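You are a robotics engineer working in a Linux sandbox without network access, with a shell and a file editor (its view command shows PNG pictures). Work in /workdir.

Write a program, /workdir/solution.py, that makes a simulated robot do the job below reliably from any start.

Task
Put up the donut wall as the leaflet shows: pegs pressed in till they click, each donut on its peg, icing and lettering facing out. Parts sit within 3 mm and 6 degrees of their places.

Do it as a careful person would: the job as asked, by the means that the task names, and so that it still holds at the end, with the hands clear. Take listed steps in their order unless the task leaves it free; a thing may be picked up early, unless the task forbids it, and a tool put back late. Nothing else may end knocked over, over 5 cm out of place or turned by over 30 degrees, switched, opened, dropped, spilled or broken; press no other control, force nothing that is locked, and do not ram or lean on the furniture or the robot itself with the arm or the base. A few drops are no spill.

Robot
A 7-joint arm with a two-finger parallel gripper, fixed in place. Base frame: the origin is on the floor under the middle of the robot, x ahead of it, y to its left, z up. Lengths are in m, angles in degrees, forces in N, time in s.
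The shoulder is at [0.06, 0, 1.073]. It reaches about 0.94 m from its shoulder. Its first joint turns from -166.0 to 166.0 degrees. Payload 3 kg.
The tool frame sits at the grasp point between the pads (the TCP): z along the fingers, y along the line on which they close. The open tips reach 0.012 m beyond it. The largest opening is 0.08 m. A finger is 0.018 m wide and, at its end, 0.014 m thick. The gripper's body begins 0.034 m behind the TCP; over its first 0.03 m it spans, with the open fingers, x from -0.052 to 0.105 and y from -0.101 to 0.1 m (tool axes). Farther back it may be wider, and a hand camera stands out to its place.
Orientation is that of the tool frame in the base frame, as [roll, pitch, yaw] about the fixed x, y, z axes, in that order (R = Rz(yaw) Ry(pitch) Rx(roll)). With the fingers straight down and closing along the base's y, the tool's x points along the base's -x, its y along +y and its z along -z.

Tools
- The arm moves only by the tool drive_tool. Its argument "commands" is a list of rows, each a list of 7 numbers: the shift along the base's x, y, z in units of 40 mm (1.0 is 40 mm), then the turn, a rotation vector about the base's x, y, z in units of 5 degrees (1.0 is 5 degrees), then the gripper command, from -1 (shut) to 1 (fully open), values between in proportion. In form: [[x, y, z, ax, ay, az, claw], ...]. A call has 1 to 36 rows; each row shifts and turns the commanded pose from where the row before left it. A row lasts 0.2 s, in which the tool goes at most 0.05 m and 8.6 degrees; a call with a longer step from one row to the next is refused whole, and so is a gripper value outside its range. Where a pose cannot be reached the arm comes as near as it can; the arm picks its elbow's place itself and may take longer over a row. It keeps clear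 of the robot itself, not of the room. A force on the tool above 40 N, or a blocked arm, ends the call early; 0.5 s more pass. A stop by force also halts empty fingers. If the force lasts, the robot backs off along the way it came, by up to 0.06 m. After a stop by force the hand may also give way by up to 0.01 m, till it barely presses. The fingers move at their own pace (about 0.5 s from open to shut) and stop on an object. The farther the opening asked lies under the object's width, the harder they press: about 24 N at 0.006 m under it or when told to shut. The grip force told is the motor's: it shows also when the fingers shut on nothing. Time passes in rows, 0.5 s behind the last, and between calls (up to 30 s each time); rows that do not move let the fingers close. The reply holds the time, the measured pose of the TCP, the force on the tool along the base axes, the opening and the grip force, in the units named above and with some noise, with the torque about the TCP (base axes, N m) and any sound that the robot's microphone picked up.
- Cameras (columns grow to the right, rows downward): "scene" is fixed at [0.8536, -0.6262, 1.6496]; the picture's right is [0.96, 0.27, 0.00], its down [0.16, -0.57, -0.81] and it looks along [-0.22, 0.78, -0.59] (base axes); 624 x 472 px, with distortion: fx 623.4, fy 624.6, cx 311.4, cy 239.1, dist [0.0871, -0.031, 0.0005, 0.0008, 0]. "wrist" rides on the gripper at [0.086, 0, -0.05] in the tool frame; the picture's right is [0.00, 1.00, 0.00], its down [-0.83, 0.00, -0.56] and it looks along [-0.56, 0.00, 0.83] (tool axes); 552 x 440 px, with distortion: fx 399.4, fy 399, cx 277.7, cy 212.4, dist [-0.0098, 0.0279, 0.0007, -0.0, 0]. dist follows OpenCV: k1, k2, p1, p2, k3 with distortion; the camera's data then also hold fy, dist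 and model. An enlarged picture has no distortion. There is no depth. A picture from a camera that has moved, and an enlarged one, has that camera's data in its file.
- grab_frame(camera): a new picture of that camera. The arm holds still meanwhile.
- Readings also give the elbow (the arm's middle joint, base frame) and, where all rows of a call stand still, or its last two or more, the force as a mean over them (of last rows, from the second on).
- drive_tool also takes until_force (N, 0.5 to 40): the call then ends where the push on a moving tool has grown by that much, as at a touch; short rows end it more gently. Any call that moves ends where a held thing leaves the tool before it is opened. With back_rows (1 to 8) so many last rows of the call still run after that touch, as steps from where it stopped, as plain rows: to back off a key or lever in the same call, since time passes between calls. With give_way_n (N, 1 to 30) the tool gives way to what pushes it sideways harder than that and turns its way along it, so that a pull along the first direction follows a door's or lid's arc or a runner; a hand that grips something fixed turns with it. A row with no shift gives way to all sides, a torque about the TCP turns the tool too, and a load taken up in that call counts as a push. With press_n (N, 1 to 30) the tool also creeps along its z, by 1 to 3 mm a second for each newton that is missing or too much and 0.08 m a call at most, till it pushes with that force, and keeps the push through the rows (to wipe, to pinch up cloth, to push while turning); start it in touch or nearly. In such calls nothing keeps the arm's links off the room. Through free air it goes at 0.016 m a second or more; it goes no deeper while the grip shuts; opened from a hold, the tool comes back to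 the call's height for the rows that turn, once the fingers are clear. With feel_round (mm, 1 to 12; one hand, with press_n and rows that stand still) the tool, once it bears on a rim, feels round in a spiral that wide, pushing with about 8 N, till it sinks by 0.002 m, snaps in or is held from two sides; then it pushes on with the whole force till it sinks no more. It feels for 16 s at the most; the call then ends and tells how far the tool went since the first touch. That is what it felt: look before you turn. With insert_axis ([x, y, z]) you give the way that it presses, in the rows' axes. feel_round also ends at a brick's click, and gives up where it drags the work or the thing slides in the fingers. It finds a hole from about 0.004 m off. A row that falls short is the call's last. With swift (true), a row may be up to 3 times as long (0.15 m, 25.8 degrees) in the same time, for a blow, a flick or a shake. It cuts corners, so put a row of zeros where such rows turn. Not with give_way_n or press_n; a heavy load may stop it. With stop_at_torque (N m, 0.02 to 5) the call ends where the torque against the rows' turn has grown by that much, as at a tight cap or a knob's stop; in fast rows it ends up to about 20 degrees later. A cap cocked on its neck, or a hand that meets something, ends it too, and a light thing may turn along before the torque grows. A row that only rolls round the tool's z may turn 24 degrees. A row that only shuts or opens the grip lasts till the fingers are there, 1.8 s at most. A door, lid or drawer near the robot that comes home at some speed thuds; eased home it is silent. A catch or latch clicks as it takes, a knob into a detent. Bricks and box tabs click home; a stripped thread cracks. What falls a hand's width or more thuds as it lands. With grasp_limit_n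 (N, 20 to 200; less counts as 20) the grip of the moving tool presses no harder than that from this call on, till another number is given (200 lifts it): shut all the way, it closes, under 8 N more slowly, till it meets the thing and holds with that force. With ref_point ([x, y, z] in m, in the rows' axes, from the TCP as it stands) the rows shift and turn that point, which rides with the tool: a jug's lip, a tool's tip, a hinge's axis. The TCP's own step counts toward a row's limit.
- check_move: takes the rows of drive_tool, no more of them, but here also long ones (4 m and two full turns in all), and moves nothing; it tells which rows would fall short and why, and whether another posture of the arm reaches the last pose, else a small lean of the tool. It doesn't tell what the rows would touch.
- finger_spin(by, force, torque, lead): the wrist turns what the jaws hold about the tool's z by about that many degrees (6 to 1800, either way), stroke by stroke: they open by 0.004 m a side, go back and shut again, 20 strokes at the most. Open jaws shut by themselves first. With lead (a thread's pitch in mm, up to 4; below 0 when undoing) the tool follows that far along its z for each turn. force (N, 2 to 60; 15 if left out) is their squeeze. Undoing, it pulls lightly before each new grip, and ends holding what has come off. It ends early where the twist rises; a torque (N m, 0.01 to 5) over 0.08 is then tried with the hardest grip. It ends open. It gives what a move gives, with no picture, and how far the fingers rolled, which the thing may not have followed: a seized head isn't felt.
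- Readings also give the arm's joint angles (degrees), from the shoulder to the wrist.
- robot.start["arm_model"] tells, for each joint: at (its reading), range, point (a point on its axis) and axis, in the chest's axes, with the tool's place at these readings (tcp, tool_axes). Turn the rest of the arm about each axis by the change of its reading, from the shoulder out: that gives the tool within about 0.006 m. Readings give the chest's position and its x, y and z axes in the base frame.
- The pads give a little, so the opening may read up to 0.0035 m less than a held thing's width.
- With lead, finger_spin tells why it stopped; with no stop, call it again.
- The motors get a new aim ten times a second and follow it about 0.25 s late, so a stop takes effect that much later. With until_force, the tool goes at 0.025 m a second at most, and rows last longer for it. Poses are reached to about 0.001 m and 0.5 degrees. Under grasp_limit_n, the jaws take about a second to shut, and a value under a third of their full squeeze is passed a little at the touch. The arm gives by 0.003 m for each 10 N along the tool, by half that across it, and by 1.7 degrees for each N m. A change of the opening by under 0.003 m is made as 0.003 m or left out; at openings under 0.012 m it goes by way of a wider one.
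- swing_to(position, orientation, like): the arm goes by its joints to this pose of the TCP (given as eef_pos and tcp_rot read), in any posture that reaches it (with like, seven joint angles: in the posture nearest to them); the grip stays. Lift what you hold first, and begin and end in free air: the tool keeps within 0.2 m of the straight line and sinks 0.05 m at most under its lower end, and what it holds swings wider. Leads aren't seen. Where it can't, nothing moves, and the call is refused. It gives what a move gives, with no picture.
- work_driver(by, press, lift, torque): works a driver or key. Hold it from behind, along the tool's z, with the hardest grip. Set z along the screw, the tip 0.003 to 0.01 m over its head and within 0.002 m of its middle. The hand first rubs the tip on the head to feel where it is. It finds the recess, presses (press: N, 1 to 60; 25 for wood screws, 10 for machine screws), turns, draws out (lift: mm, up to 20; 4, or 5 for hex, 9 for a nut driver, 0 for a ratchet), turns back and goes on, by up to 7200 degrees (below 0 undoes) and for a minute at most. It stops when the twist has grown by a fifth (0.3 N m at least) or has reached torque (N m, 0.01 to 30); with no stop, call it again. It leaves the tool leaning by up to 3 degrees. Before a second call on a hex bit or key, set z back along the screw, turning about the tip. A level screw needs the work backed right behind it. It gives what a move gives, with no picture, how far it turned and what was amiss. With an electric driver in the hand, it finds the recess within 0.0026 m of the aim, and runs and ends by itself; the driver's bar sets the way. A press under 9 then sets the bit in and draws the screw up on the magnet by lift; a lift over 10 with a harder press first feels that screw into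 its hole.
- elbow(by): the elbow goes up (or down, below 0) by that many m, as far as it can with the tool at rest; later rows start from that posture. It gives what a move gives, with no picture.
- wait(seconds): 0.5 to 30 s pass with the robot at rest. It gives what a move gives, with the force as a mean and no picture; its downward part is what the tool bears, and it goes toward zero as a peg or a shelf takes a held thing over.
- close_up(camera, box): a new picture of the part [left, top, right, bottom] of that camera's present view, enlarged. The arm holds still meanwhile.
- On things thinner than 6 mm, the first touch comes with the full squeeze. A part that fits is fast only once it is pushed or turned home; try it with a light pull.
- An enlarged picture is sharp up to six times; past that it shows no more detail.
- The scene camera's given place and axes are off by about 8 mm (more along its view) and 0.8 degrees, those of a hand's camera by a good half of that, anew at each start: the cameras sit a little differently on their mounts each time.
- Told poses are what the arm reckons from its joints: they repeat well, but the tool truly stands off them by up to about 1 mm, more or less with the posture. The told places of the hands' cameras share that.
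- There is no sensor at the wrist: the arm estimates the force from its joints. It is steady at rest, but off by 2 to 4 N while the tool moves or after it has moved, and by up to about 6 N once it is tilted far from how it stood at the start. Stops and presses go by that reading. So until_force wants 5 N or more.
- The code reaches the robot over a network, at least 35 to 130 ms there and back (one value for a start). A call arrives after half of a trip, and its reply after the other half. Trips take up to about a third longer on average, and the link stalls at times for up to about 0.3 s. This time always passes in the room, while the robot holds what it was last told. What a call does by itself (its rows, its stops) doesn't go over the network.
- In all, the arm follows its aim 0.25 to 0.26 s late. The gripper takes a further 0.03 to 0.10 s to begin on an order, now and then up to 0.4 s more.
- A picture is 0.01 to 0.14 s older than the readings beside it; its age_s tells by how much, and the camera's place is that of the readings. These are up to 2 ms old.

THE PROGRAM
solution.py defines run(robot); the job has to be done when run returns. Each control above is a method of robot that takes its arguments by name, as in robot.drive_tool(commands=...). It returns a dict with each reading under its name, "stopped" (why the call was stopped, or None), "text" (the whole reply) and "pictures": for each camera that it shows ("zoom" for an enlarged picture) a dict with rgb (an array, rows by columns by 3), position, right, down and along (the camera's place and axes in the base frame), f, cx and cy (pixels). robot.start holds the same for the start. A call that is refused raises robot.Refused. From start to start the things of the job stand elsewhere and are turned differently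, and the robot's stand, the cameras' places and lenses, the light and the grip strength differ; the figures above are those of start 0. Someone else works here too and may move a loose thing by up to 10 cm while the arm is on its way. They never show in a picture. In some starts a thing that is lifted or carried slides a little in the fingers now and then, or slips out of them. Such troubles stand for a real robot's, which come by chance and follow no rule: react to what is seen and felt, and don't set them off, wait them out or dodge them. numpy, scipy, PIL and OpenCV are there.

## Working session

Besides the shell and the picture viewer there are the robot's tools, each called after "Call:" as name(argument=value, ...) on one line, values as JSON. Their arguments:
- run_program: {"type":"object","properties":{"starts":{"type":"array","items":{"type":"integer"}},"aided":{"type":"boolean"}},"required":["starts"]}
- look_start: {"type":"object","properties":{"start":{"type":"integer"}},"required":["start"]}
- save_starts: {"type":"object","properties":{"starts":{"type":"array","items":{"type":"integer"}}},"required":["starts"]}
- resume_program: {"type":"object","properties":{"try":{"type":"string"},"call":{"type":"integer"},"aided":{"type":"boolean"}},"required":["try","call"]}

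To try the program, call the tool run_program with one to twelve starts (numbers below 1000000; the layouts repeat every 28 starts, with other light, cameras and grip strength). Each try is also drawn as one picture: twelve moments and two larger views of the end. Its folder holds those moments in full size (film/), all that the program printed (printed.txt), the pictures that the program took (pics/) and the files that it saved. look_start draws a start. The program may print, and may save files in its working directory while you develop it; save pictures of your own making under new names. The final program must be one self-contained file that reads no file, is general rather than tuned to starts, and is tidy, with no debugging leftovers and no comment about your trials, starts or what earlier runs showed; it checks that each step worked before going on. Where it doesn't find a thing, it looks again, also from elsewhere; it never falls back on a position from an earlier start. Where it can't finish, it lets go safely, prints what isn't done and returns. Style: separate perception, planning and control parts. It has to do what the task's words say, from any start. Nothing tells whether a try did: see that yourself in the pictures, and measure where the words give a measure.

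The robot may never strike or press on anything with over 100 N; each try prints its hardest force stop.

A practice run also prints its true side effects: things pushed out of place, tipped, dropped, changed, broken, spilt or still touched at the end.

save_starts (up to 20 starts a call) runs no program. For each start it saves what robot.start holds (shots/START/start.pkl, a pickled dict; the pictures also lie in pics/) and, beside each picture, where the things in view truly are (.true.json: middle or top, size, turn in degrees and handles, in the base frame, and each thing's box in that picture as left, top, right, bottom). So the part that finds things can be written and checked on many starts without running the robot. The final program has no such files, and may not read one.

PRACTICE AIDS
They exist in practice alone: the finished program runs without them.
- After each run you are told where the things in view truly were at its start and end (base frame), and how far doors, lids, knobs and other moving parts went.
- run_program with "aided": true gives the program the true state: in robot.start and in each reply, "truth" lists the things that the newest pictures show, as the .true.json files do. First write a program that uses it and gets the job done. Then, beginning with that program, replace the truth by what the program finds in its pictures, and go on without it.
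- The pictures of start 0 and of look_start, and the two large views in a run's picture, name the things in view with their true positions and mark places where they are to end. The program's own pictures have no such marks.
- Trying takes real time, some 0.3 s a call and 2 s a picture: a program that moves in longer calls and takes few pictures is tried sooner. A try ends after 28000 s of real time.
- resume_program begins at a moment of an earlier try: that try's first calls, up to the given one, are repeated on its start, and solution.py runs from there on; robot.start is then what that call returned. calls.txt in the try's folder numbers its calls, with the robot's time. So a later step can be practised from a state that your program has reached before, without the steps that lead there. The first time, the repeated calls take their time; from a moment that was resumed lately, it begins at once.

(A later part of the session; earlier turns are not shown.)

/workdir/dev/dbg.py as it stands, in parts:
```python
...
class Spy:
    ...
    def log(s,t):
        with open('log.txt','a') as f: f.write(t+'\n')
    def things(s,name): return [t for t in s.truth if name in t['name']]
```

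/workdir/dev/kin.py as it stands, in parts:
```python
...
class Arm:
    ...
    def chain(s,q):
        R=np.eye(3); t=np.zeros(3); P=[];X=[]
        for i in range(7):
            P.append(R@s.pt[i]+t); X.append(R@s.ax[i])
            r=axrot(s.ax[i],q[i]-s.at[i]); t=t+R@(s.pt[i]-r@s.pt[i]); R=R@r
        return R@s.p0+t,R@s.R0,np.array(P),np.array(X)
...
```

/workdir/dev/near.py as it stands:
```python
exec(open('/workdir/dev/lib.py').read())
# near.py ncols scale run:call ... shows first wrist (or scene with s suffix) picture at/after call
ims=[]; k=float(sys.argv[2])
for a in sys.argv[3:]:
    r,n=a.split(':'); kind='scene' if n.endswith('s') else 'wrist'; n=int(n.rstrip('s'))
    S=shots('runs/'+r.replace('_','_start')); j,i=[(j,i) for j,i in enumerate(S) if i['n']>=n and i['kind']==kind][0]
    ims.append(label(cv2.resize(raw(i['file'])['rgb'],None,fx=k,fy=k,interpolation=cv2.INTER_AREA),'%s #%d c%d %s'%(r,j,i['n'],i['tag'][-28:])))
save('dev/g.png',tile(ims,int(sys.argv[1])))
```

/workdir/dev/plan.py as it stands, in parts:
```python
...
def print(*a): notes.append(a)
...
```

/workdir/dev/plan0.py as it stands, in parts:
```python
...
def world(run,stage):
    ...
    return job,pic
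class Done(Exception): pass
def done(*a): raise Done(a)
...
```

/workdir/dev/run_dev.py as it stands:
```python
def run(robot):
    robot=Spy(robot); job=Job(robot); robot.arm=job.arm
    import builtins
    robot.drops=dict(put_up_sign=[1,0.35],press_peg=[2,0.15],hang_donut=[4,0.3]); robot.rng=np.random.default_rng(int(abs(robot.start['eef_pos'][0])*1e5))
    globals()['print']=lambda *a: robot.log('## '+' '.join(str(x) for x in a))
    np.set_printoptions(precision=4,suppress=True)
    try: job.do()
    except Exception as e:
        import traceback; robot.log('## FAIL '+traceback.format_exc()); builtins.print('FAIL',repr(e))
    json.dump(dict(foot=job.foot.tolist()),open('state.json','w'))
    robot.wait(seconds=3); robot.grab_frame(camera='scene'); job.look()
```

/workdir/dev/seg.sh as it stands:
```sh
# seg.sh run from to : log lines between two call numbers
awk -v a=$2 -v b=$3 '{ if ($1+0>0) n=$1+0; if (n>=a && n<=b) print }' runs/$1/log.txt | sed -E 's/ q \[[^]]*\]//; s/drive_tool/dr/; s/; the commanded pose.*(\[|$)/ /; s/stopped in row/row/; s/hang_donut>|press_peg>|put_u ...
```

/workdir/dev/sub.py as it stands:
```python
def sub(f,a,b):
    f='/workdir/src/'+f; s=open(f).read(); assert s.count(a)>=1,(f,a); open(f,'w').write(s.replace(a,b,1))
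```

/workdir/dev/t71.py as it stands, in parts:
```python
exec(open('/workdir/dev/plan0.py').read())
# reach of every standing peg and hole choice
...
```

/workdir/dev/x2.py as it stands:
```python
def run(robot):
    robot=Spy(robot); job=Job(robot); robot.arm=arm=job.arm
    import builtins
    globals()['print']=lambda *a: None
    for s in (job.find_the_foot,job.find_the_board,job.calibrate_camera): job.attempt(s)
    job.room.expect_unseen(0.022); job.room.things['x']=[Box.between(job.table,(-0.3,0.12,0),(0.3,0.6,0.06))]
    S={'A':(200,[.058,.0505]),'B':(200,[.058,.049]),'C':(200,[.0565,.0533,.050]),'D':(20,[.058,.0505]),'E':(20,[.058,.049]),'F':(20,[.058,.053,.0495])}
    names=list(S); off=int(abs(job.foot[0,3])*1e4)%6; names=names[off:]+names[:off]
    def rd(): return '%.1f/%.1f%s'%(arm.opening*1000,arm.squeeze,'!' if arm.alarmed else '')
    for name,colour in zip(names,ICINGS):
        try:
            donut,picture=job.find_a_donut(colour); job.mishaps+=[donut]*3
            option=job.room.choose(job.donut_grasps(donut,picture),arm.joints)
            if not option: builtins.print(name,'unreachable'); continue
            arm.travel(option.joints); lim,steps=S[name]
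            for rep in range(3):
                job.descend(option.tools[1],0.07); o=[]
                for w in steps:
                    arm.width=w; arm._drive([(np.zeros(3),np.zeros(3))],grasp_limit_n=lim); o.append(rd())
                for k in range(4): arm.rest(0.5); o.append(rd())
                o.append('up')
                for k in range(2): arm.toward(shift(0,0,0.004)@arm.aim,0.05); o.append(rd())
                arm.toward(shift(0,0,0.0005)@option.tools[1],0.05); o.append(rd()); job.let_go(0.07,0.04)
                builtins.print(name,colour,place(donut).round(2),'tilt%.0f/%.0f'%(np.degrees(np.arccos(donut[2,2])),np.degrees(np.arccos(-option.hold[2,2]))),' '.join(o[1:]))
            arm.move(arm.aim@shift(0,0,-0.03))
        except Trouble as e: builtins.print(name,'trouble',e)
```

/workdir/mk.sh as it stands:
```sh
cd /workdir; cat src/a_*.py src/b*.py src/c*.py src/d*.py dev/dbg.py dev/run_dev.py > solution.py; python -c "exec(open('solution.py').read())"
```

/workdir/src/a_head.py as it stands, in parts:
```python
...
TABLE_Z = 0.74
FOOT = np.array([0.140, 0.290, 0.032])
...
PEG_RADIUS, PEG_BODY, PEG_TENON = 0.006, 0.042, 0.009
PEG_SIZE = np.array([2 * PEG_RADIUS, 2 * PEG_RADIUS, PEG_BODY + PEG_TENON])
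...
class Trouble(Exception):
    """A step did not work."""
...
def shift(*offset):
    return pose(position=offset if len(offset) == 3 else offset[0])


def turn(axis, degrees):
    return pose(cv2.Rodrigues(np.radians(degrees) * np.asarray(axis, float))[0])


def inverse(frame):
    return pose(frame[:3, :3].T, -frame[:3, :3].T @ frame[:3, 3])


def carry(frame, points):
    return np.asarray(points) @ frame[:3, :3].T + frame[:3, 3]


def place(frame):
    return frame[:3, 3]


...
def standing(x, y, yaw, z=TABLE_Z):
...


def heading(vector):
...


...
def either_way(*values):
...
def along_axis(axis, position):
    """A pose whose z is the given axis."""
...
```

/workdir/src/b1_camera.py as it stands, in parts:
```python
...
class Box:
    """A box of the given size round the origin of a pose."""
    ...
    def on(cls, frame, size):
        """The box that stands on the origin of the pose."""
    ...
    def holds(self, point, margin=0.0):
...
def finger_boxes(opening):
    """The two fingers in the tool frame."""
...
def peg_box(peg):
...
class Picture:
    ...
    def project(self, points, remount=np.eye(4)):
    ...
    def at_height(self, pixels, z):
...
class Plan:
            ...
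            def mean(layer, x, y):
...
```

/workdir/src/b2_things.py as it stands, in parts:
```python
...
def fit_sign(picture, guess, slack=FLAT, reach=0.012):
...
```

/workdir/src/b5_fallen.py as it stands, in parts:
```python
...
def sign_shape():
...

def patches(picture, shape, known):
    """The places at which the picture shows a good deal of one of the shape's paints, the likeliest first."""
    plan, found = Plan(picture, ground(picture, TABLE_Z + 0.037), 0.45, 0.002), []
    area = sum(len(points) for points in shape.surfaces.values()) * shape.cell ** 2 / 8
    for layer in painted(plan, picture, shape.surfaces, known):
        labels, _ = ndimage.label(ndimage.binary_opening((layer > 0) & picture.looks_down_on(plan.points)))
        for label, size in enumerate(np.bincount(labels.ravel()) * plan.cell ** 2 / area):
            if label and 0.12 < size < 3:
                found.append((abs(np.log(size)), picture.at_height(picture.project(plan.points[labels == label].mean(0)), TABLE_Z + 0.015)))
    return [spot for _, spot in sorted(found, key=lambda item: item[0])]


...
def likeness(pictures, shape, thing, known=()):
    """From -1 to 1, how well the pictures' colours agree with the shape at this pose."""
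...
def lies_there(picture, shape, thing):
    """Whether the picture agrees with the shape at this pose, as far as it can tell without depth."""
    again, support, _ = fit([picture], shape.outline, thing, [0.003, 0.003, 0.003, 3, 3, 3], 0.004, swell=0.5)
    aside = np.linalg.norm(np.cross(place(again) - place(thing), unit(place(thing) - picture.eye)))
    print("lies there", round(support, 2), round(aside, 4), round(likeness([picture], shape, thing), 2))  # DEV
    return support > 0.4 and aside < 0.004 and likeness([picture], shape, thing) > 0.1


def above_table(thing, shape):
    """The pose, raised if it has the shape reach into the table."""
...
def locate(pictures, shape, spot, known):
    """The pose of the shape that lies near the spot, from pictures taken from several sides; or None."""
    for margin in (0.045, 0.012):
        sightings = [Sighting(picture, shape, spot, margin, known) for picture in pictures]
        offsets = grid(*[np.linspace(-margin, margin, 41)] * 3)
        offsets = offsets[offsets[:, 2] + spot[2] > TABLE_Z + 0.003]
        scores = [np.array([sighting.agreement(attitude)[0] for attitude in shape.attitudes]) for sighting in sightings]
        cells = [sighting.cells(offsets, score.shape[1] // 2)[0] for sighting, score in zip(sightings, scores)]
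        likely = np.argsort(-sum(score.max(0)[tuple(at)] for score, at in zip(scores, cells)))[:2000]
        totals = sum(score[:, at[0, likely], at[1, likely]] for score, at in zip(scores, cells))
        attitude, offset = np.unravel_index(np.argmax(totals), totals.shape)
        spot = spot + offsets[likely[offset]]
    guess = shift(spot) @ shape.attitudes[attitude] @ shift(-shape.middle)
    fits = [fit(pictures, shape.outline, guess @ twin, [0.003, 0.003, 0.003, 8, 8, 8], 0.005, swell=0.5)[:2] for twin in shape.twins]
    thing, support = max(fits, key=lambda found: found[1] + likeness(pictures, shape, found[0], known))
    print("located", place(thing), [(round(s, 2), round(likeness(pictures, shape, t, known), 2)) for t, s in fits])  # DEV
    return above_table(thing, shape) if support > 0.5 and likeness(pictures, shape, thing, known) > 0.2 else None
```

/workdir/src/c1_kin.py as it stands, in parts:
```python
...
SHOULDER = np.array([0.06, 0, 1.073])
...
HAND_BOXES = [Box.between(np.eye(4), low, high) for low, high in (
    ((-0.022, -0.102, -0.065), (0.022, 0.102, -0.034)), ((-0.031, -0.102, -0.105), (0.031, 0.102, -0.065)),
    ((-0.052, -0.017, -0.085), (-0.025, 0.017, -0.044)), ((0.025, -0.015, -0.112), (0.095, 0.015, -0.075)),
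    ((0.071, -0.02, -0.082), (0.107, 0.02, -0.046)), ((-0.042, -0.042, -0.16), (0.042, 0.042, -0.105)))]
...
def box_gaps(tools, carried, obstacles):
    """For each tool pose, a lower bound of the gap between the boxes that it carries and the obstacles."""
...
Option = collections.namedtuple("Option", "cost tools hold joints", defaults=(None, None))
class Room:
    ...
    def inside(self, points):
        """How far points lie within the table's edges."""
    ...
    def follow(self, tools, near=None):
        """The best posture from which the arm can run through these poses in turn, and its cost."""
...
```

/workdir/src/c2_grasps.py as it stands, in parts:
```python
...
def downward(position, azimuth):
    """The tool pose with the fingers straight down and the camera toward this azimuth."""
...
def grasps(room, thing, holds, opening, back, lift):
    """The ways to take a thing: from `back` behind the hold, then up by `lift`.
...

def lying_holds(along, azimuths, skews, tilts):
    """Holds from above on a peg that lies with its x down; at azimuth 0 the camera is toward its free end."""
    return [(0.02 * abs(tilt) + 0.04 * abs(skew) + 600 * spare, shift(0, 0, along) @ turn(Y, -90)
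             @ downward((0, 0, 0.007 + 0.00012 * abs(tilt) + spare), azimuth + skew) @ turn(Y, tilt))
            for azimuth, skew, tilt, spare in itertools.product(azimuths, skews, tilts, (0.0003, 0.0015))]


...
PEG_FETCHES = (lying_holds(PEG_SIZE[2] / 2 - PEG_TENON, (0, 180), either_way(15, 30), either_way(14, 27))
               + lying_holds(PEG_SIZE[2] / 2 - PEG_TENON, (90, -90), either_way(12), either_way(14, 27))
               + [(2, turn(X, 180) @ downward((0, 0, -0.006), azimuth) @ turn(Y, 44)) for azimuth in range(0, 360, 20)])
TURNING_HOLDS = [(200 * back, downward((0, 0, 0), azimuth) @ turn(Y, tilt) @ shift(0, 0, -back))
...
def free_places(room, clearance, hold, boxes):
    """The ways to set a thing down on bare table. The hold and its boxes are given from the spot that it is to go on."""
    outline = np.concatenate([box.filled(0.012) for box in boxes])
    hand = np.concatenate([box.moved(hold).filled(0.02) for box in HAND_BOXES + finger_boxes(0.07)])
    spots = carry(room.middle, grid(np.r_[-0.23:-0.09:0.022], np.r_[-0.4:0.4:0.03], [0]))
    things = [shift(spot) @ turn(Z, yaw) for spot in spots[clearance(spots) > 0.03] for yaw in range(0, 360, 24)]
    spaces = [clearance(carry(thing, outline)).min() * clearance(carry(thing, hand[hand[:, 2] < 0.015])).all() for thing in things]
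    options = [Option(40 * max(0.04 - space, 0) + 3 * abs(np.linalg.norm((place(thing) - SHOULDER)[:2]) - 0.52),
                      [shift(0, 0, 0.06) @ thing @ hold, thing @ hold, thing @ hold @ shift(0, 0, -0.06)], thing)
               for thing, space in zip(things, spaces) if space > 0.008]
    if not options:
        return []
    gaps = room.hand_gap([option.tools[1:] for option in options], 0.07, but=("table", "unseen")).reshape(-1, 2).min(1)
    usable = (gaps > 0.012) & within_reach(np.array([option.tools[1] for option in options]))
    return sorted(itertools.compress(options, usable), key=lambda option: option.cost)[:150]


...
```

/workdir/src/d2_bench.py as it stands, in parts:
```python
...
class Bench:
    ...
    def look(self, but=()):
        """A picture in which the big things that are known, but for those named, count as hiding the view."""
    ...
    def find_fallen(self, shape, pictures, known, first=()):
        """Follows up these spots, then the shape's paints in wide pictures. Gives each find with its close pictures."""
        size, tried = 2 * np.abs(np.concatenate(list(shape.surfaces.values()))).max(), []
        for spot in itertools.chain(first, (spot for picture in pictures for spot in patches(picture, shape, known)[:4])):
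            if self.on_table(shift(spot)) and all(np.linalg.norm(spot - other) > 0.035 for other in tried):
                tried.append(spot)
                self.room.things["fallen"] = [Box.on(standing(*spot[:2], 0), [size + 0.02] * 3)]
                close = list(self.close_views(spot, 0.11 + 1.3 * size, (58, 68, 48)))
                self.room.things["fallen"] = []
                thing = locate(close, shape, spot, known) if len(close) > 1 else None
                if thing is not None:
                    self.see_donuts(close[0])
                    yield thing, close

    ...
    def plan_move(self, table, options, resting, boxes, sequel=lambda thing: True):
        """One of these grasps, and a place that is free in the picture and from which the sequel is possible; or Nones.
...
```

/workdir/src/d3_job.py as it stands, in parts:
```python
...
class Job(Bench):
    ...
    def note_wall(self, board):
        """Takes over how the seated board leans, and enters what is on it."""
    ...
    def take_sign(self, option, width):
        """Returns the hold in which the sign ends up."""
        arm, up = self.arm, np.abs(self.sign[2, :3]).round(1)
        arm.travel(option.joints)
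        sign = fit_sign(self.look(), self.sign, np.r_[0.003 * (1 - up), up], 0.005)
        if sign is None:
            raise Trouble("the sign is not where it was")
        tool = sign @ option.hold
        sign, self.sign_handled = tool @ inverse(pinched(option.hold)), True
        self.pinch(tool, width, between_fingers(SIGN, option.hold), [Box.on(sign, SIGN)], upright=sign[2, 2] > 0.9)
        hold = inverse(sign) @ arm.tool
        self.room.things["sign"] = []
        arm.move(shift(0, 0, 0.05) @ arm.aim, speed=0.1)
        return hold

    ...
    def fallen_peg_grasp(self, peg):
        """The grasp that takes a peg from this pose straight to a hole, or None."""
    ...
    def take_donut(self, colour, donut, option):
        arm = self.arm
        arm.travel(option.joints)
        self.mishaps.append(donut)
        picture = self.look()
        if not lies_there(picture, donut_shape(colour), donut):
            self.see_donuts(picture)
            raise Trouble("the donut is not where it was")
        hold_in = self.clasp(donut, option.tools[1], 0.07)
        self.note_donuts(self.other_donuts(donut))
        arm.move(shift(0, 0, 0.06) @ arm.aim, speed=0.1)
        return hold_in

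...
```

View /workdir/dev/g.png

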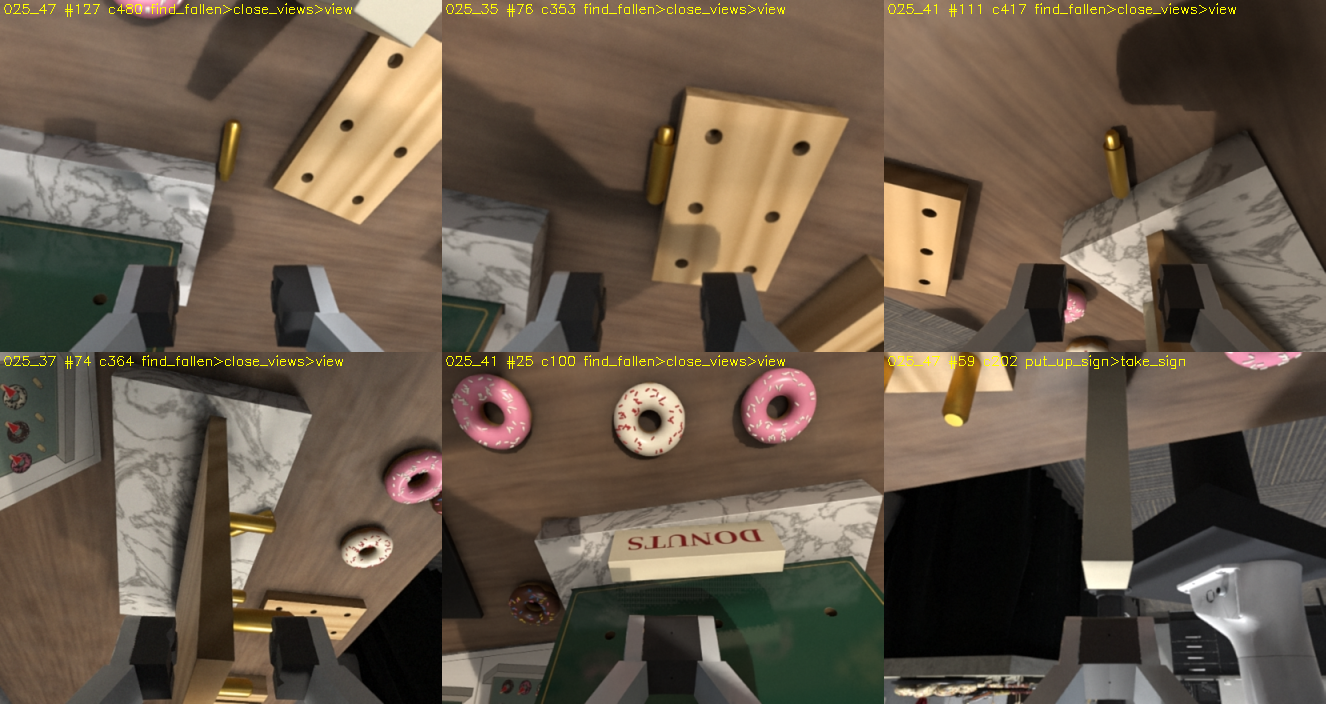

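```bash
cd /workdir && cat > dev/t80.py <<'E'
exec(open('/workdir/dev/plan0.py').read().split('class Done')[0])
for run,sh,mid in (('runs/025_start47',(0.4015,0.5262),(0.391,0.515)),('runs/025_start41',(0.5006,0.6013),(0.506,0.585)),('runs/025_start35',(0.3859,0.5805),(0.395,0.594))):
    job,pic=world(run,1); job.pegs_in={1,2,3,4,5}; job.note_wall(job.seat)
    peg=along_axis(np.r_[np.subtract(mid,sh),0],np.r_[sh,0.746]); peg=peg@turn(Z,heading(-peg[2]))
    print(run,carry(inverse(job.foot),carry(peg,0.0165*Z)).round(3),(inverse(job.foot)@peg)[:3,2].round(2))
    t0=time.time(); print(' direct',job.fallen_peg_grasp(peg) is not None)
    for w in (0.066,0.03):
        o=grasps(job.room,peg,PEG_FETCHES,w,0.055,0.03); print(' fetch',w,len(o),'reachable',sum(np.isfinite(job.room.follow(x.tools)[1]) for x in o))
        a,b=job.plan_move(pic,o,on_its_side,lambda r:[peg_box(r)],job.fallen_peg_grasp); print('  plan',a is not None,round(time.time()-t0,1))
    T=np.array([peg@h for _,h in PEG_FETCHES])
    for name,bx in job.room.things.items():
        if bx and name not in('unseen',): 
            g=box_gaps(T,HAND_BOXES+finger_boxes(0.066),bx); 
            if (g<0.002).any(): print('    ',name,(g<0.002).sum(),'of',len(T))
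E
python dev/t80.py; grep -n "def finger_boxes" -A12 src/b1_camera.py; grep -n "def board_boxes\|def peg_box\|def donut_boxes" -A6 src/*.py
```

```text
runs/025_start47 [-0.085  0.153  0.006] [-1.   -0.03  0.  ]
 direct True
 fetch 0.066 3 reachable 3
  plan True 2.3
 fetch 0.03 12 reachable 12
  plan True 4.8
     table 130 of 178
     foot 136 of 178
     board 100 of 178
     hung pegs 99 of 178
     pegs 114 of 178
runs/025_start41 [-0.003  0.171  0.006] [-0.45 -0.89  0.  ]
 direct False
 fetch 0.066 4 reachable 4
  plan True 3.1
 fetch 0.03 4 reachable 4
  plan True 6.0
     table 130 of 178
     foot 140 of 178
     board 132 of 178
     hung pegs 104 of 178
     pegs 6 of 178
runs/025_start35 [-0.125  0.207  0.006] [0.98 0.19 0.  ]
 direct False
 fetch 0.066 0 reachable 0
  plan False 0.1
 fetch 0.03 0 reachable 0
  plan False 0.2
     table 130 of 178
     foot 5 of 178
     pegs 173 of 178
52:def finger_boxes(opening):
53-    """The two fingers in the tool frame."""
54-    steps = [(0.0105, 0.0145, -0.010, 0.012), (0.0105, 0.021, -0.022, -0.010), (0.012, 0.027, -0.036, -0.022)]
55-    return [Box.between(np.eye(4), (-x, side * opening / 2, back), (x, side * (opening / 2 + y), front))
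56-            for side in (-1, 1) for x, y, back, front in steps]
57-
58-
59-def board_boxes(board):
60-    return [Box.on(board, BOARD), Box.on(board @ shift(0, 0, BOARD[2]), TAB)]
61-
62-
63-def peg_box(peg):
64-    return Box.between(peg, (-PEG_RADIUS, -PEG_RADIUS, -PEG_TENON), (PEG_RADIUS, PEG_RADIUS, PEG_BODY))
src/b1_camera.py:59:def board_boxes(board):
src/b1_camera.py-60-    return [Box.on(board, BOARD), Box.on(board @ shift(0, 0, BOARD[2]), TAB)]
src/b1_camera.py-61-
src/b1_camera.py-62-
src/b1_camera.py:63:def peg_box(peg):
src/b1_camera.py-64-    return Box.between(peg, (-PEG_RADIUS, -PEG_RADIUS, -PEG_TENON), (PEG_RADIUS, PEG_RADIUS, PEG_BODY))
src/b1_camera.py-65-
src/b1_camera.py-66-
src/b1_camera.py:67:def donut_boxes(donut):
src/b1_camera.py-68-    """Three boxes that together are about the donut's size."""
src/b1_camera.py-69-    return [Box(donut @ turn(Z, angle), (2 * DONUT_RADIUS, 1.15 * DONUT_RADIUS, DONUT_HEIGHT)) for angle in (0, 60, 120)]
src/b1_camera.py-70-
src/b1_camera.py-71-
src/b1_camera.py-72-class Picture:
src/b1_camera.py-73-    """A picture of the hand's camera.
```

```bash
cd /workdir && grep -n "def fit_sign" -B22 -A40 src/b2_things.py | sed -n 1,110p; sh dev/seg.sh 025_start47 160 175 200
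```

```text
110-    centre = ground(picture, TABLE_Z + 0.11)
111-    plans = [Plan(picture, shift(0, 0, rise) @ centre, 0.45, 0.003) for rise in (-0.045, 0.05)]
112-    strip = np.all([is_green(plan.warm, plan.gold) & plan.shown for plan in plans], 0)
113-    labels, count = ndimage.label(ndimage.binary_closing(strip, iterations=2))
114-    if not count:
115-        return None
116-    points = plans[0].points[labels == 1 + np.argmax(np.bincount(labels.ravel())[1:])]
117-    if len(points) < 100:
118-        return None
119-    across, along = np.linalg.eigh(np.cov(points[:, :2].T))[1].T
120-    across = across * np.sign(across @ (points.mean(0) - picture.eye)[:2])
121-    spread = np.percentile((points - points.mean(0))[:, :2] @ along, [1, 99])
122-    fits = [fit([picture], board_outline, standing(*(points.mean(0)[:2] + along * middle), heading(across), TABLE_Z + 0.008),
123-                [0.02, 0.02, 0, 0, 0, 8], 0.025)[:2] for middle in spread + [BOARD[1] / 2, -BOARD[1] / 2]]
124-    frame, support = max(fits, key=lambda result: result[1])
125-    return frame if support > 0.6 else None
126-
127-
128-def sign_outline(eye):
129-    return box_outline(SIGN, eye, CREAM)
130-
131-
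132:def fit_sign(picture, guess, slack=FLAT, reach=0.012):
133-    sign, support, _ = fit([picture], sign_outline, guess, slack, reach)
134-    return sign if support > 0.55 else None
135-
136-
137-def find_sign(picture):
138-    """The sign that stands on the table, whichever way it faces, or None."""
139-    centre = ground(picture, TABLE_Z)
140-    cell = 0.002 if picture.scale(place(centre)) > 1200 else 0.003
141-    plans = [Plan(picture, shift(0, 0, z) @ centre, 150 * cell, cell) for z in (0.036, 0.018)]
142-    cream = np.all([ndimage.binary_fill_holes(is_cream(plan)) & plan.shown for plan in plans], 0)
143-
144-    def score(mean):
145-        inside = np.min([mean(0, (-0.008, 0.008), (y, y + 0.04)) for y in (-0.06, -0.02, 0.02)], 0)
146-        flanks = [mean(0, (side * 0.024, side * 0.036), (-0.06, 0.06)) for side in (-1, 1)]
147-        flanks += [mean(0, (-0.01, 0.01), (side * 0.07, side * 0.09)) for side in (-1, 1)]
148-        return inside - np.max(flanks, 0) + 0.2 * mean(0, (-0.014, 0.014), (-0.07, 0.07))
149-
150-    strength, frame = plans[0].search([cream], score, 4.0)
151-    return fit_sign(picture, standing(*place(frame)[:2], heading(frame[:, 0]))) if strength > 0.4 else None
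152-
153-
154-def lettering(picture, sign):
155-    """The sign's pose with its lettering toward -x, or None if the picture does not tell."""
156-    if carry(inverse(sign), picture.eye)[0] > 0:
157-        sign = sign @ turn(Z, 180)
158-    face = carry(sign, grid([-SIGN[0] / 2], np.linspace(-0.045, 0.045, 60), np.linspace(0.011, 0.031, 12)))
159-    _, warm, _ = picture.tones_at(face)
160-    if len(warm) < 0.6 * len(face) or unit(face.mean(0) - picture.eye) @ sign[:3, 0] < 0.25:
161-        return None
162-    return sign if np.mean(warm > 28) > 0.08 else sign @ turn(Z, 180)
163-
164-
165-def slotted(picture, sign):
166-    """The sign's pose with its slot toward -z, or None if the picture does not tell."""
167-    over = shift(SIGN[2] * Z) @ turn(X, 180)
168-    if carry(inverse(sign), picture.eye)[2] > 0:
169-        sign = sign @ over
170-    slot, *ends = (picture.tones_at(carry(sign, grid([-0.002, 0, 0.002], y + np.linspace(-0.01, 0.01, 8), [0])))[0]
171-                   for y in (0, -0.046, 0.046))
172-    if min(len(slot), len(np.concatenate(ends))) < 20 or unit(place(sign) - picture.eye) @ sign[:3, 2] < 0.25:
160 PIC #44 sign>find_the_sign>find_fallen_sign>find_fallen>close_views>view
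## located [0.2724 0.4299 0.8053] [(np.float64(0.96), np.float64(0.21))]
## slot 0.85
161 swing_to  t 268 p [0.2606, 0.5442, 0.9313] F [0.7, -0.8, -1.6] op 0.0634 g 0.0  
162 PIC #45 sign>find_the_sign>find_fallen_sign>find_the_pegs>close_views>view
163 swing_to  t 272 p [0.2417, 0.463, 0.9208] F [0.4, -0.9, 0.3] op 0.0634 g 0.0  
164 swing_to  t 274 p [0.2271, 0.4459, 0.935] F [0.0, -1.6, -0.2] op 0.0634 g 0.0  
165 swing_to  t 275 p [0.2507, 0.4446, 1.0378] F [-2.3, -0.5, -2.7] op 0.0634 g 0.2  
166 swing_to  t 277 p [0.2477, 0.4149, 0.8978] F [-3.8, -0.9, -1.8] op 0.0634 g 0.0  
167 PIC #46 sign>take_sign
168 dr  t 278 p [0.2653, 0.426, 0.8759] F [-4.3, -0.8, 0.1] op 0.0504 g 0.0  
169 dr {'until_force': 8} t 280 p [0.2841, 0.4368, 0.8549] F [-3.0, -1.0, -1.9] op 0.0504 g 0.2  
170 dr  t 281 p [0.284, 0.4367, 0.855] F [-3.1, -1.0, -1.9] op 0.0504 g 0.0  
171 dr {'grasp_limit_n': 200} t 282 p [0.284, 0.4367, 0.8549] F [-3.1, -1.0, -1.9] op 0.0202 g 42.6  
172 dr  t 283 p [0.2838, 0.4364, 0.9032] F [-2.5, -1.9, -0.7] op 0.0000 g 33.7 row 6: the held thing left the tool 
## sign: it slipped out of the fingers
173 wait {'seconds': 2} t 286 p [0.2838, 0.4366, 0.9028] F [-2.6, -1.6, -0.8] op 0.0000 g 33.7  
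174 PIC #47 
## LIES donut sign [-0.212  0.173  0.065] tilt 90
## LIES pink ring do [-0.143 -0.062  0.01 ] tilt 0
## LIES white ring d [-0.232 -0.128  0.01 ] tilt 0
## LIES pink ring do [-0.192  0.081  0.01 ] tilt 0
175 PIC #48 
```

```bash
cd /workdir && python dev/near.py 3 0.8 025_47:162 025_47:174s 025_47:227 025_41:130 025_41:165 025_47:108
```

```text
(no output)
```

View /workdir/dev/g.png

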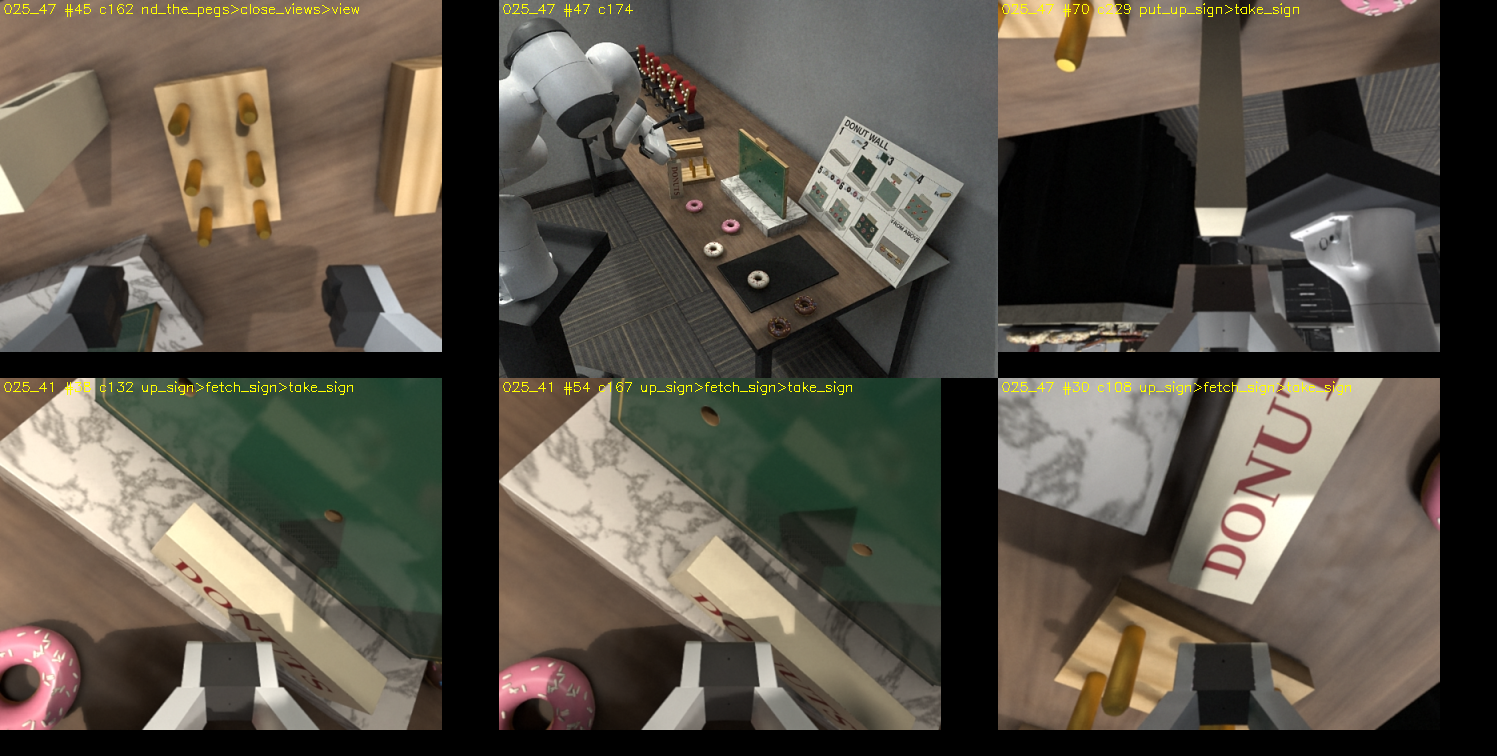

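```bash
cd /workdir && cat > /tmp/e.py <<'E'
exec(open('dev/sub.py').read())
sub('b5_fallen.py','''    return support > 0.4 and aside < 0.004 and likeness([picture], shape, thing) > 0.1
''','''    return aside < 0.004 and support > (0.4 if likeness([picture], shape, thing) > 0.1 else 0.7)
''')
sub('b5_fallen.py','''    return above_table(thing, shape) if support > 0.5 and likeness(pictures, shape, thing, known) > 0.2 else None
''','''    return above_table(thing, shape) if support > (0.5 if likeness(pictures, shape, thing, known) > 0.2 else 0.85) else None
''')
sub('b5_fallen.py','''def patches(picture, shape, known):
    """The places at which the picture shows a good deal of one of the shape's paints, the likeliest first."""
''','''def patches(picture, shape, known, foot):
    """The places on the table or the foot that show a good deal of one of the shape's paints, the likeliest first."""
''')
sub('b5_fallen.py','''                found.append((abs(np.log(size)), picture.at_height(picture.project(plan.points[labels == label].mean(0)), TABLE_Z + 0.015)))
''','''                pixel = picture.project(plan.points[labels == label].mean(0))
                low, high = (picture.at_height(pixel, TABLE_Z + height) for height in (0.015, FOOT[2] + 0.012))
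                found.append((abs(np.log(size)), high if foot.holds(high - 0.02 * Z, -0.005) else low))
''')
sub('d2_bench.py','''        for spot in itertools.chain(first, (spot for picture in pictures for spot in patches(picture, shape, known)[:4])):
''','''        foot, = self.room.things["foot"]
        for spot in itertools.chain(first, (spot for picture in pictures for spot in patches(picture, shape, known, foot)[:4])):
''')
sub('d2_bench.py','''[Box.on(standing(*spot[:2], 0), [size + 0.02] * 3)]''','''[Box.on(shift(spot - 0.015 * Z), [size + 0.02] * 3)]''')
sub('c2_grasps.py','''def lying_holds(along, azimuths, skews, tilts):
    """Holds from above on a peg that lies with its x down; at azimuth 0 the camera is toward its free end."""
    return [(0.02 * abs(tilt) + 0.04 * abs(skew) + 600 * spare, shift(0, 0, along) @ turn(Y, -90)
             @ downward((0, 0, 0.007 + 0.00012 * abs(tilt) + spare), azimuth + skew) @ turn(Y, tilt))
            for azimuth, skew, tilt, spare in itertools.product(azimuths, skews, tilts, (0.0003, 0.0015))]
''','''def lying_holds(along, azimuths, skews, tilts, offsets=(0,)):
    """Holds from above on a peg that lies with its x down; at azimuth 0 the camera is toward its free end."""
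    return [(0.02 * abs(tilt) + 0.04 * abs(skew) + 600 * spare + 150 * abs(offset), shift(0, 0, along) @ turn(Y, -90)
             @ downward((0, 0, 0.007 + 0.00012 * min(abs(tilt), 30) + spare), azimuth + skew) @ shift(offset, 0, 0) @ turn(Y, tilt))
            for azimuth, skew, tilt, offset, spare in itertools.product(azimuths, skews, tilts, offsets, (0.0003, 0.0015, 0.003))]
''')
sub('c2_grasps.py','''               + lying_holds(PEG_SIZE[2] / 2 - PEG_TENON, (90, -90), either_way(12), either_way(14, 27))
''','''               + lying_holds(PEG_SIZE[2] / 2 - PEG_TENON, (90, -90), either_way(12), (*either_way(14, 27), 42, 58), either_way(0.007))
''')
sub('c2_grasps.py','''    options = [Option(40 * max(0.04 - space, 0) + 3 * abs(np.linalg.norm((place(thing) - SHOULDER)[:2]) - 0.52),
''','''    options = [Option(40 * max(0.04 - space, 0) + 15 * max(0.12 - room.inside(place(thing)), 0)
                      + 3 * abs(np.linalg.norm((place(thing) - SHOULDER)[:2]) - 0.52),
''')
sub('d3_job.py','''        sign = fit_sign(self.look(), self.sign, np.r_[0.003 * (1 - up), up], 0.005)
        if sign is None:
            raise Trouble("the sign is not where it was")
        tool = sign @ option.hold
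''','''        picture = self.look()
        sign = fit_sign(picture, self.sign, np.r_[0.003 * (1 - up), up], 0.005)
        if sign is None and not lies_there(picture, sign_shape(), self.sign):
            raise Trouble("the sign is not where it was")
        tool = (self.sign if sign is None else sign) @ option.hold
''')
E
python /tmp/e.py; sh mk.sh; sed -n 1,50p src/b1_camera.py; python dev/t80.py 2>&1 | grep -v "^     "; cat dev/t71.py
```

```text
# ------------------------------------------------------------------------------------------------
# Perception: pictures and the fitting of outlines
# ------------------------------------------------------------------------------------------------
CAMERA = pose(np.c_[[0, 1, 0], [-0.8270, 0, -0.5622], [-0.5622, 0, 0.8270]], [0.086, 0, -0.05])
LIGHT, WARM, GOLD = np.eye(3)
HUES = np.float32([[100, -100, 0], [-100, 200, -100]])


def tones(rgb):
    """Brightness, and two hues that shadows leave alone: red over green, and yellow beyond that."""
    return 0.5 * rgb.mean(-1), *np.moveaxis(np.log(rgb + 6) @ HUES.T, -1, 0)


class Box:
    """A box of the given size round the origin of a pose."""

    def __init__(self, frame, size):
        self.frame, self.half = frame, np.asarray(size, float) / 2

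    @classmethod
    def between(cls, frame, low, high):
        low, high = np.minimum(low, high), np.maximum(low, high)
        return cls(frame @ shift((low + high) / 2), high - low)

    @classmethod
    def on(cls, frame, size):
        """The box that stands on the origin of the pose."""
        return cls(frame @ shift(0, 0, size[2] / 2), size)

    def moved(self, frame):
        return Box(frame @ self.frame, 2 * self.half)

    def grown(self, margin):
        return Box(self.frame, 2 * (self.half + margin))

    def filled(self, spacing):
        """Points throughout the box."""
        return carry(self.frame, grid(*[np.linspace(-half, half, 2 + int(2 * half / spacing)) for half in self.half]))

    def holds(self, point, margin=0.0):
        return bool((np.abs(carry(inverse(self.frame), point)) < self.half + margin).all())

    def hides(self, eye, points):
        start = carry(inverse(self.frame), eye)
        way = carry(inverse(self.frame), points) - start
        way = np.where(np.abs(way) < 1e-9, 1e-9, way)
        first, second = (-self.half - start) / way, (self.half - start) / way
        enter, leave = np.minimum(first, second).max(-1), np.maximum(first, second).min(-1)
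        return (enter < leave) & (enter < 1) & (leave > 0)

runs/025_start47 [-0.085  0.153  0.006] [-1.   -0.03  0.  ]
 direct True
 fetch 0.066 17 reachable 17
  plan True 2.7
 fetch 0.03 31 reachable 31
  plan True 5.8
runs/025_start41 [-0.003  0.171  0.006] [-0.45 -0.89  0.  ]
 direct False
 fetch 0.066 6 reachable 6
  plan True 3.2
 fetch 0.03 6 reachable 6
  plan True 6.4
runs/025_start35 [-0.125  0.207  0.006] [0.98 0.19 0.  ]
 direct False
 fetch 0.066 0 reachable 0
  plan False 0.1
 fetch 0.03 0 reachable 0
  plan False 0.3
exec(open('/workdir/dev/plan0.py').read())
# reach of every standing peg and hole choice
for run in sorted(glob.glob('runs/024_start*')):
    job,pic=world(run,1); job.pegs_in=set(); job.note_wall(job.seat); pegs=[job.peg_holder@shift(s) for s in PEG_SEATS]; out=[]; q=job.arm.joints; t0=time.time()
    while pegs:
        job.note_pegs(pegs); opts=[]
        for k,peg in enumerate(pegs): opts+=[o._replace(cost=o.cost+8*carry(inverse(job.foot),place(peg))[1],hold=(k,o.hold)) for o in grasps(job.room,peg,PEG_HOLDS,0.03,0.055,0.03)]
        o=job.room.choose(opts,q)
        if not o: out.append('NO GRASP'); break
        pegs.pop(o.hold[0]); job.note_pegs(pegs); w=job.room.choose(job.peg_ways(o.hold[1]),o.joints)
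        if not w: out.append('NO HOLE'); break
        out.append('h%d t%.0f r%.0f'%(w.hold[0],np.degrees(np.arccos(min(1,-o.hold[1][2,2]))),heading(w.hold[1][:,1])+90)); q=w.joints; job.pegs_in.add(w.hold[0]); job.note_wall(job.seat)
    print(run[-2:],out,round(time.time()-t0))
```

```bash
cd /workdir && cat > dev/t81.py <<'E'
exec(open('/workdir/dev/plan0.py').read().split('class Done')[0])
job,pic=world('runs/025_start35',1); job.pegs_in={1,2,3,4,5}; job.note_wall(job.seat)
sh,mid=(0.3859,0.5805),(0.395,0.594)
peg=along_axis(np.r_[np.subtract(mid,sh),0],np.r_[sh,0.746]); peg=peg@turn(Z,heading(-peg[2]))
print(carry(inverse(job.peg_holder),carry(peg,[[0,0,0],[0,0,0.042]])).round(4))
for off in (-0.007,0.007,-0.009,0.009):
  for tilt in (-27,-14,0,14,27,42):
    H=lying_holds(0.0165,(90,),(0,),(tilt,),(off,))
    T=np.array([peg@h for _,h in H])
    print(off,tilt,{n:(box_gaps(T,HAND_BOXES+finger_boxes(0.066),job.room.things[n])*1000).round(1).tolist() for n in('pegs','table','foot','board','hung pegs')})
E
python dev/t81.py
```

```text
[[ 0.0499 -0.0365  0.006 ]
 [ 0.047   0.0054  0.006 ]]
-0.007 -27 {'pegs': [-0.9, -0.4, 0.3], 'table': [1.1, 2.3, 3.8], 'foot': [49.7, 49.7, 49.7], 'board': [53.7, 53.7, 53.7], 'hung pegs': [58.6, 58.6, 58.6]}
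-0.007 -14 {'pegs': [-0.6, -0.3, 0.1], 'table': [0.8, 2.0, 3.5], 'foot': [51.4, 51.4, 51.4], 'board': [76.2, 76.2, 76.2], 'hung pegs': [81.0, 81.0, 81.0]}
-0.007 0 {'pegs': [-0.0, -0.0, -0.0], 'table': [1.3, 2.5, 4.0], 'foot': [37.5, 38.3, 39.4], 'board': [59.6, 59.6, 59.6], 'hung pegs': [66.5, 66.5, 66.4]}
-0.007 14 {'pegs': [-2.6, -2.6, -2.6], 'table': [0.8, 2.0, 3.5], 'foot': [26.8, 27.6, 28.6], 'board': [35.1, 35.1, 35.1], 'hung pegs': [55.7, 55.5, 55.3]}
-0.007 27 {'pegs': [-4.3, -4.3, -4.3], 'table': [1.1, 2.3, 3.8], 'foot': [24.1, 24.2, 24.4], 'board': [15.3, 15.3, 15.3], 'hung pegs': [29.7, 30.3, 30.9]}
-0.007 42 {'pegs': [-4.3, -3.4, -2.3], 'table': [1.0, 2.2, 3.7], 'foot': [12.5, 13.7, 15.2], 'board': [-2.7, -2.7, -2.7], 'hung pegs': [6.0, 6.2, 6.4]}
0.007 -27 {'pegs': [-13.4, -12.8, -12.1], 'table': [1.1, 2.3, 3.8], 'foot': [61.3, 61.3, 61.3], 'board': [55.0, 55.0, 55.0], 'hung pegs': [61.2, 61.0, 60.8]}
0.007 -14 {'pegs': [-14.1, -13.8, -12.5], 'table': [0.8, 2.0, 3.5], 'foot': [59.6, 60.3, 61.3], 'board': [50.6, 50.6, 50.6], 'hung pegs': [51.0, 50.8, 50.6]}
0.007 0 {'pegs': [-14.0, -13.5, -12.0], 'table': [1.3, 2.5, 4.0], 'foot': [44.1, 44.8, 45.8], 'board': [73.6, 73.6, 73.6], 'hung pegs': [78.7, 78.7, 78.6]}
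0.007 14 {'pegs': [-13.8, -12.7, -11.2], 'table': [0.8, 2.0, 3.5], 'foot': [31.2, 32.0, 32.9], 'board': [49.1, 49.1, 49.1], 'hung pegs': [58.2, 58.7, 59.3]}
0.007 27 {'pegs': [-13.1, -12.0, -10.7], 'table': [1.1, 2.3, 3.8], 'foot': [26.7, 26.9, 27.0], 'board': [29.3, 29.3, 29.3], 'hung pegs': [42.2, 42.7, 43.4]}
0.007 42 {'pegs': [-13.7, -12.8, -11.7], 'table': [1.0, 2.2, 3.7], 'foot': [17.3, 18.1, 19.1], 'board': [11.3, 11.3, 11.3], 'hung pegs': [8.6, 8.8, 9.0]}
-0.009 -27 {'pegs': [0.4, 1.4, 2.1], 'table': [1.1, 2.3, 3.8], 'foot': [47.7, 47.7, 47.7], 'board': [52.2, 52.2, 52.2], 'hung pegs': [56.7, 56.7, 56.7]}
-0.009 -14 {'pegs': [1.4, 1.6, 2.0], 'table': [0.8, 2.0, 3.5], 'foot': [49.4, 49.4, 49.4], 'board': [74.2, 74.2, 74.2], 'hung pegs': [79.2, 79.2, 79.2]}
-0.009 0 {'pegs': [2.0, 2.0, 2.0], 'table': [1.3, 2.5, 4.0], 'foot': [36.8, 37.6, 38.7], 'board': [57.6, 57.6, 57.6], 'hung pegs': [64.8, 64.7, 64.7]}
-0.009 14 {'pegs': [-0.6, -0.6, -0.6], 'table': [0.8, 2.0, 3.5], 'foot': [26.4, 27.2, 28.2], 'board': [33.1, 33.1, 33.1], 'hung pegs': [53.8, 53.9, 53.7]}
-0.009 27 {'pegs': [-2.3, -2.3, -2.3], 'table': [1.1, 2.3, 3.8], 'foot': [23.7, 23.9, 24.0], 'board': [13.3, 13.3, 13.3], 'hung pegs': [27.9, 28.5, 29.2]}
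-0.009 42 {'pegs': [-3.0, -2.1, -1.0], 'table': [1.0, 2.2, 3.7], 'foot': [12.5, 13.7, 15.2], 'board': [-4.7, -4.7, -4.7], 'hung pegs': [5.6, 5.8, 6.1]}
0.009 -27 {'pegs': [-14.9, -13.7, -12.2], 'table': [1.1, 2.3, 3.8], 'foot': [63.3, 63.3, 63.3], 'board': [56.6, 56.6, 56.6], 'hung pegs': [63.1, 62.9, 62.7]}
0.009 -14 {'pegs': [-15.2, -14.0, -12.5], 'table': [0.8, 2.0, 3.5], 'foot': [60.9, 61.6, 62.5], 'board': [52.1, 52.1, 52.1], 'hung pegs': [52.9, 52.7, 52.5]}
0.009 0 {'pegs': [-14.7, -13.5, -12.0], 'table': [1.3, 2.5, 4.0], 'foot': [45.2, 45.9, 46.8], 'board': [75.6, 75.6, 75.6], 'hung pegs': [80.5, 80.5, 80.4]}
0.009 14 {'pegs': [-14.3, -13.2, -11.7], 'table': [0.8, 2.0, 3.5], 'foot': [32.1, 32.8, 33.7], 'board': [51.1, 51.1, 51.1], 'hung pegs': [59.9, 60.4, 61.0]}
0.009 27 {'pegs': [-14.0, -13.0, -11.6], 'table': [1.1, 2.3, 3.8], 'foot': [27.1, 27.2, 27.4], 'board': [31.3, 31.3, 31.3], 'hung pegs': [44.0, 44.5, 45.2]}
0.009 42 {'pegs': [-15.0, -13.8, -12.3], 'table': [1.0, 2.2, 3.7], 'foot': [18.8, 19.6, 20.6], 'board': [13.3, 13.3, 13.3], 'hung pegs': [9.0, 9.2, 9.4]}
```

```bash
cd /workdir && cat > /tmp/e.py <<'E'
exec(open('dev/sub.py').read())
sub('c2_grasps.py','''(90, -90), either_way(12), (*either_way(14, 27), 42, 58), either_way(0.007))''','''(90, -90), either_way(5, 12), (*either_way(14, 27), 42, 58), either_way(0.008))''')
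E
python /tmp/e.py; python dev/t80.py 2>&1 | grep -v "^     "; sed -i 's/robot.drops=dict([^)]*);/robot.drops={};/' dev/run_dev.py; sh mk.sh; cat dev/run_dev.py | head -4; cat dev/score.py
```

```text
runs/025_start47 [-0.085  0.153  0.006] [-1.   -0.03  0.  ]
 direct True
 fetch 0.066 39 reachable 39
  plan True 3.2
 fetch 0.03 50 reachable 50
  plan True 6.8
runs/025_start41 [-0.003  0.171  0.006] [-0.45 -0.89  0.  ]
 direct False
 fetch 0.066 6 reachable 6
  plan True 3.1
 fetch 0.03 6 reachable 6
  plan True 6.1
runs/025_start35 [-0.125  0.207  0.006] [0.98 0.19 0.  ]
 direct False
 fetch 0.066 15 reachable 15
  plan True 1.9
 fetch 0.03 25 reachable 25
  plan True 4.1
def run(robot):
    robot=Spy(robot); job=Job(robot); robot.arm=job.arm
    import builtins
    robot.drops={}; robot.rng=np.random.default_rng(int(abs(robot.start['eef_pos'][0])*1e5))
exec(open('/workdir/dev/lib.py').read())
# errors of all parts from the last known truth
for r in sys.argv[1:]:
    I=shots(r); T=I[-1]['truth']+[t for t in I[-2]['truth']]
    def get(n): return [t for t in T if n in t['name']]
    f=get('marble foot')[0]; foot=np.array(json.load(open(r+'/state.json'))['foot'])
    yaw=heading(foot[:,0]); F=standing(*f['centre'][:2],yaw); seat=F@shift(SLOT_X,0,0.008)
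    loc=lambda t,fr: carry(inverse(fr),np.array(t['centre']))*1000
    b=get('peg board')[0]; s='%s foot moved %.1f | board %s tilt %d'%(r.split('/')[-1],apart(F,foot)[0]*1000,(loc(b,seat)-(0,0,108)).round(0),b['tilt'])
    sg=get('donut sign'); s+=' | sign %s t%d'%((loc(sg[0],seat)-(0,0,221)).round(0),sg[0]['tilt']) if sg else ' no sign'
    print(s); o=''
    for k in range(6):
        home=on_wall(seat,k,DONUT_STANDOFF)
        G=[t for t in get('donut peg') if apart(shift(t['centre']),home)[0]<0.015]; D=[t for t in get('ring') if apart(shift(t['centre']),home)[0]<0.025]
        if not G: o+=' [%d NO PEG]'%k; continue
        if not D: o+=' [%d NO DONUT]'%k; continue
        d=loc(D[0],home)-loc(G[0],home); ty=(D[0]['yaw']-heading(seat[:,1])+90)%180-90
        o+=' [%s p%d d%d y%.0f out%.1f z%.1f]'%('' if ICINGS[k] in D[0]['name'] else 'WRONG',G[0]['tilt'],D[0]['tilt'],ty,d[2],d[0])
    print('   ',o)
```

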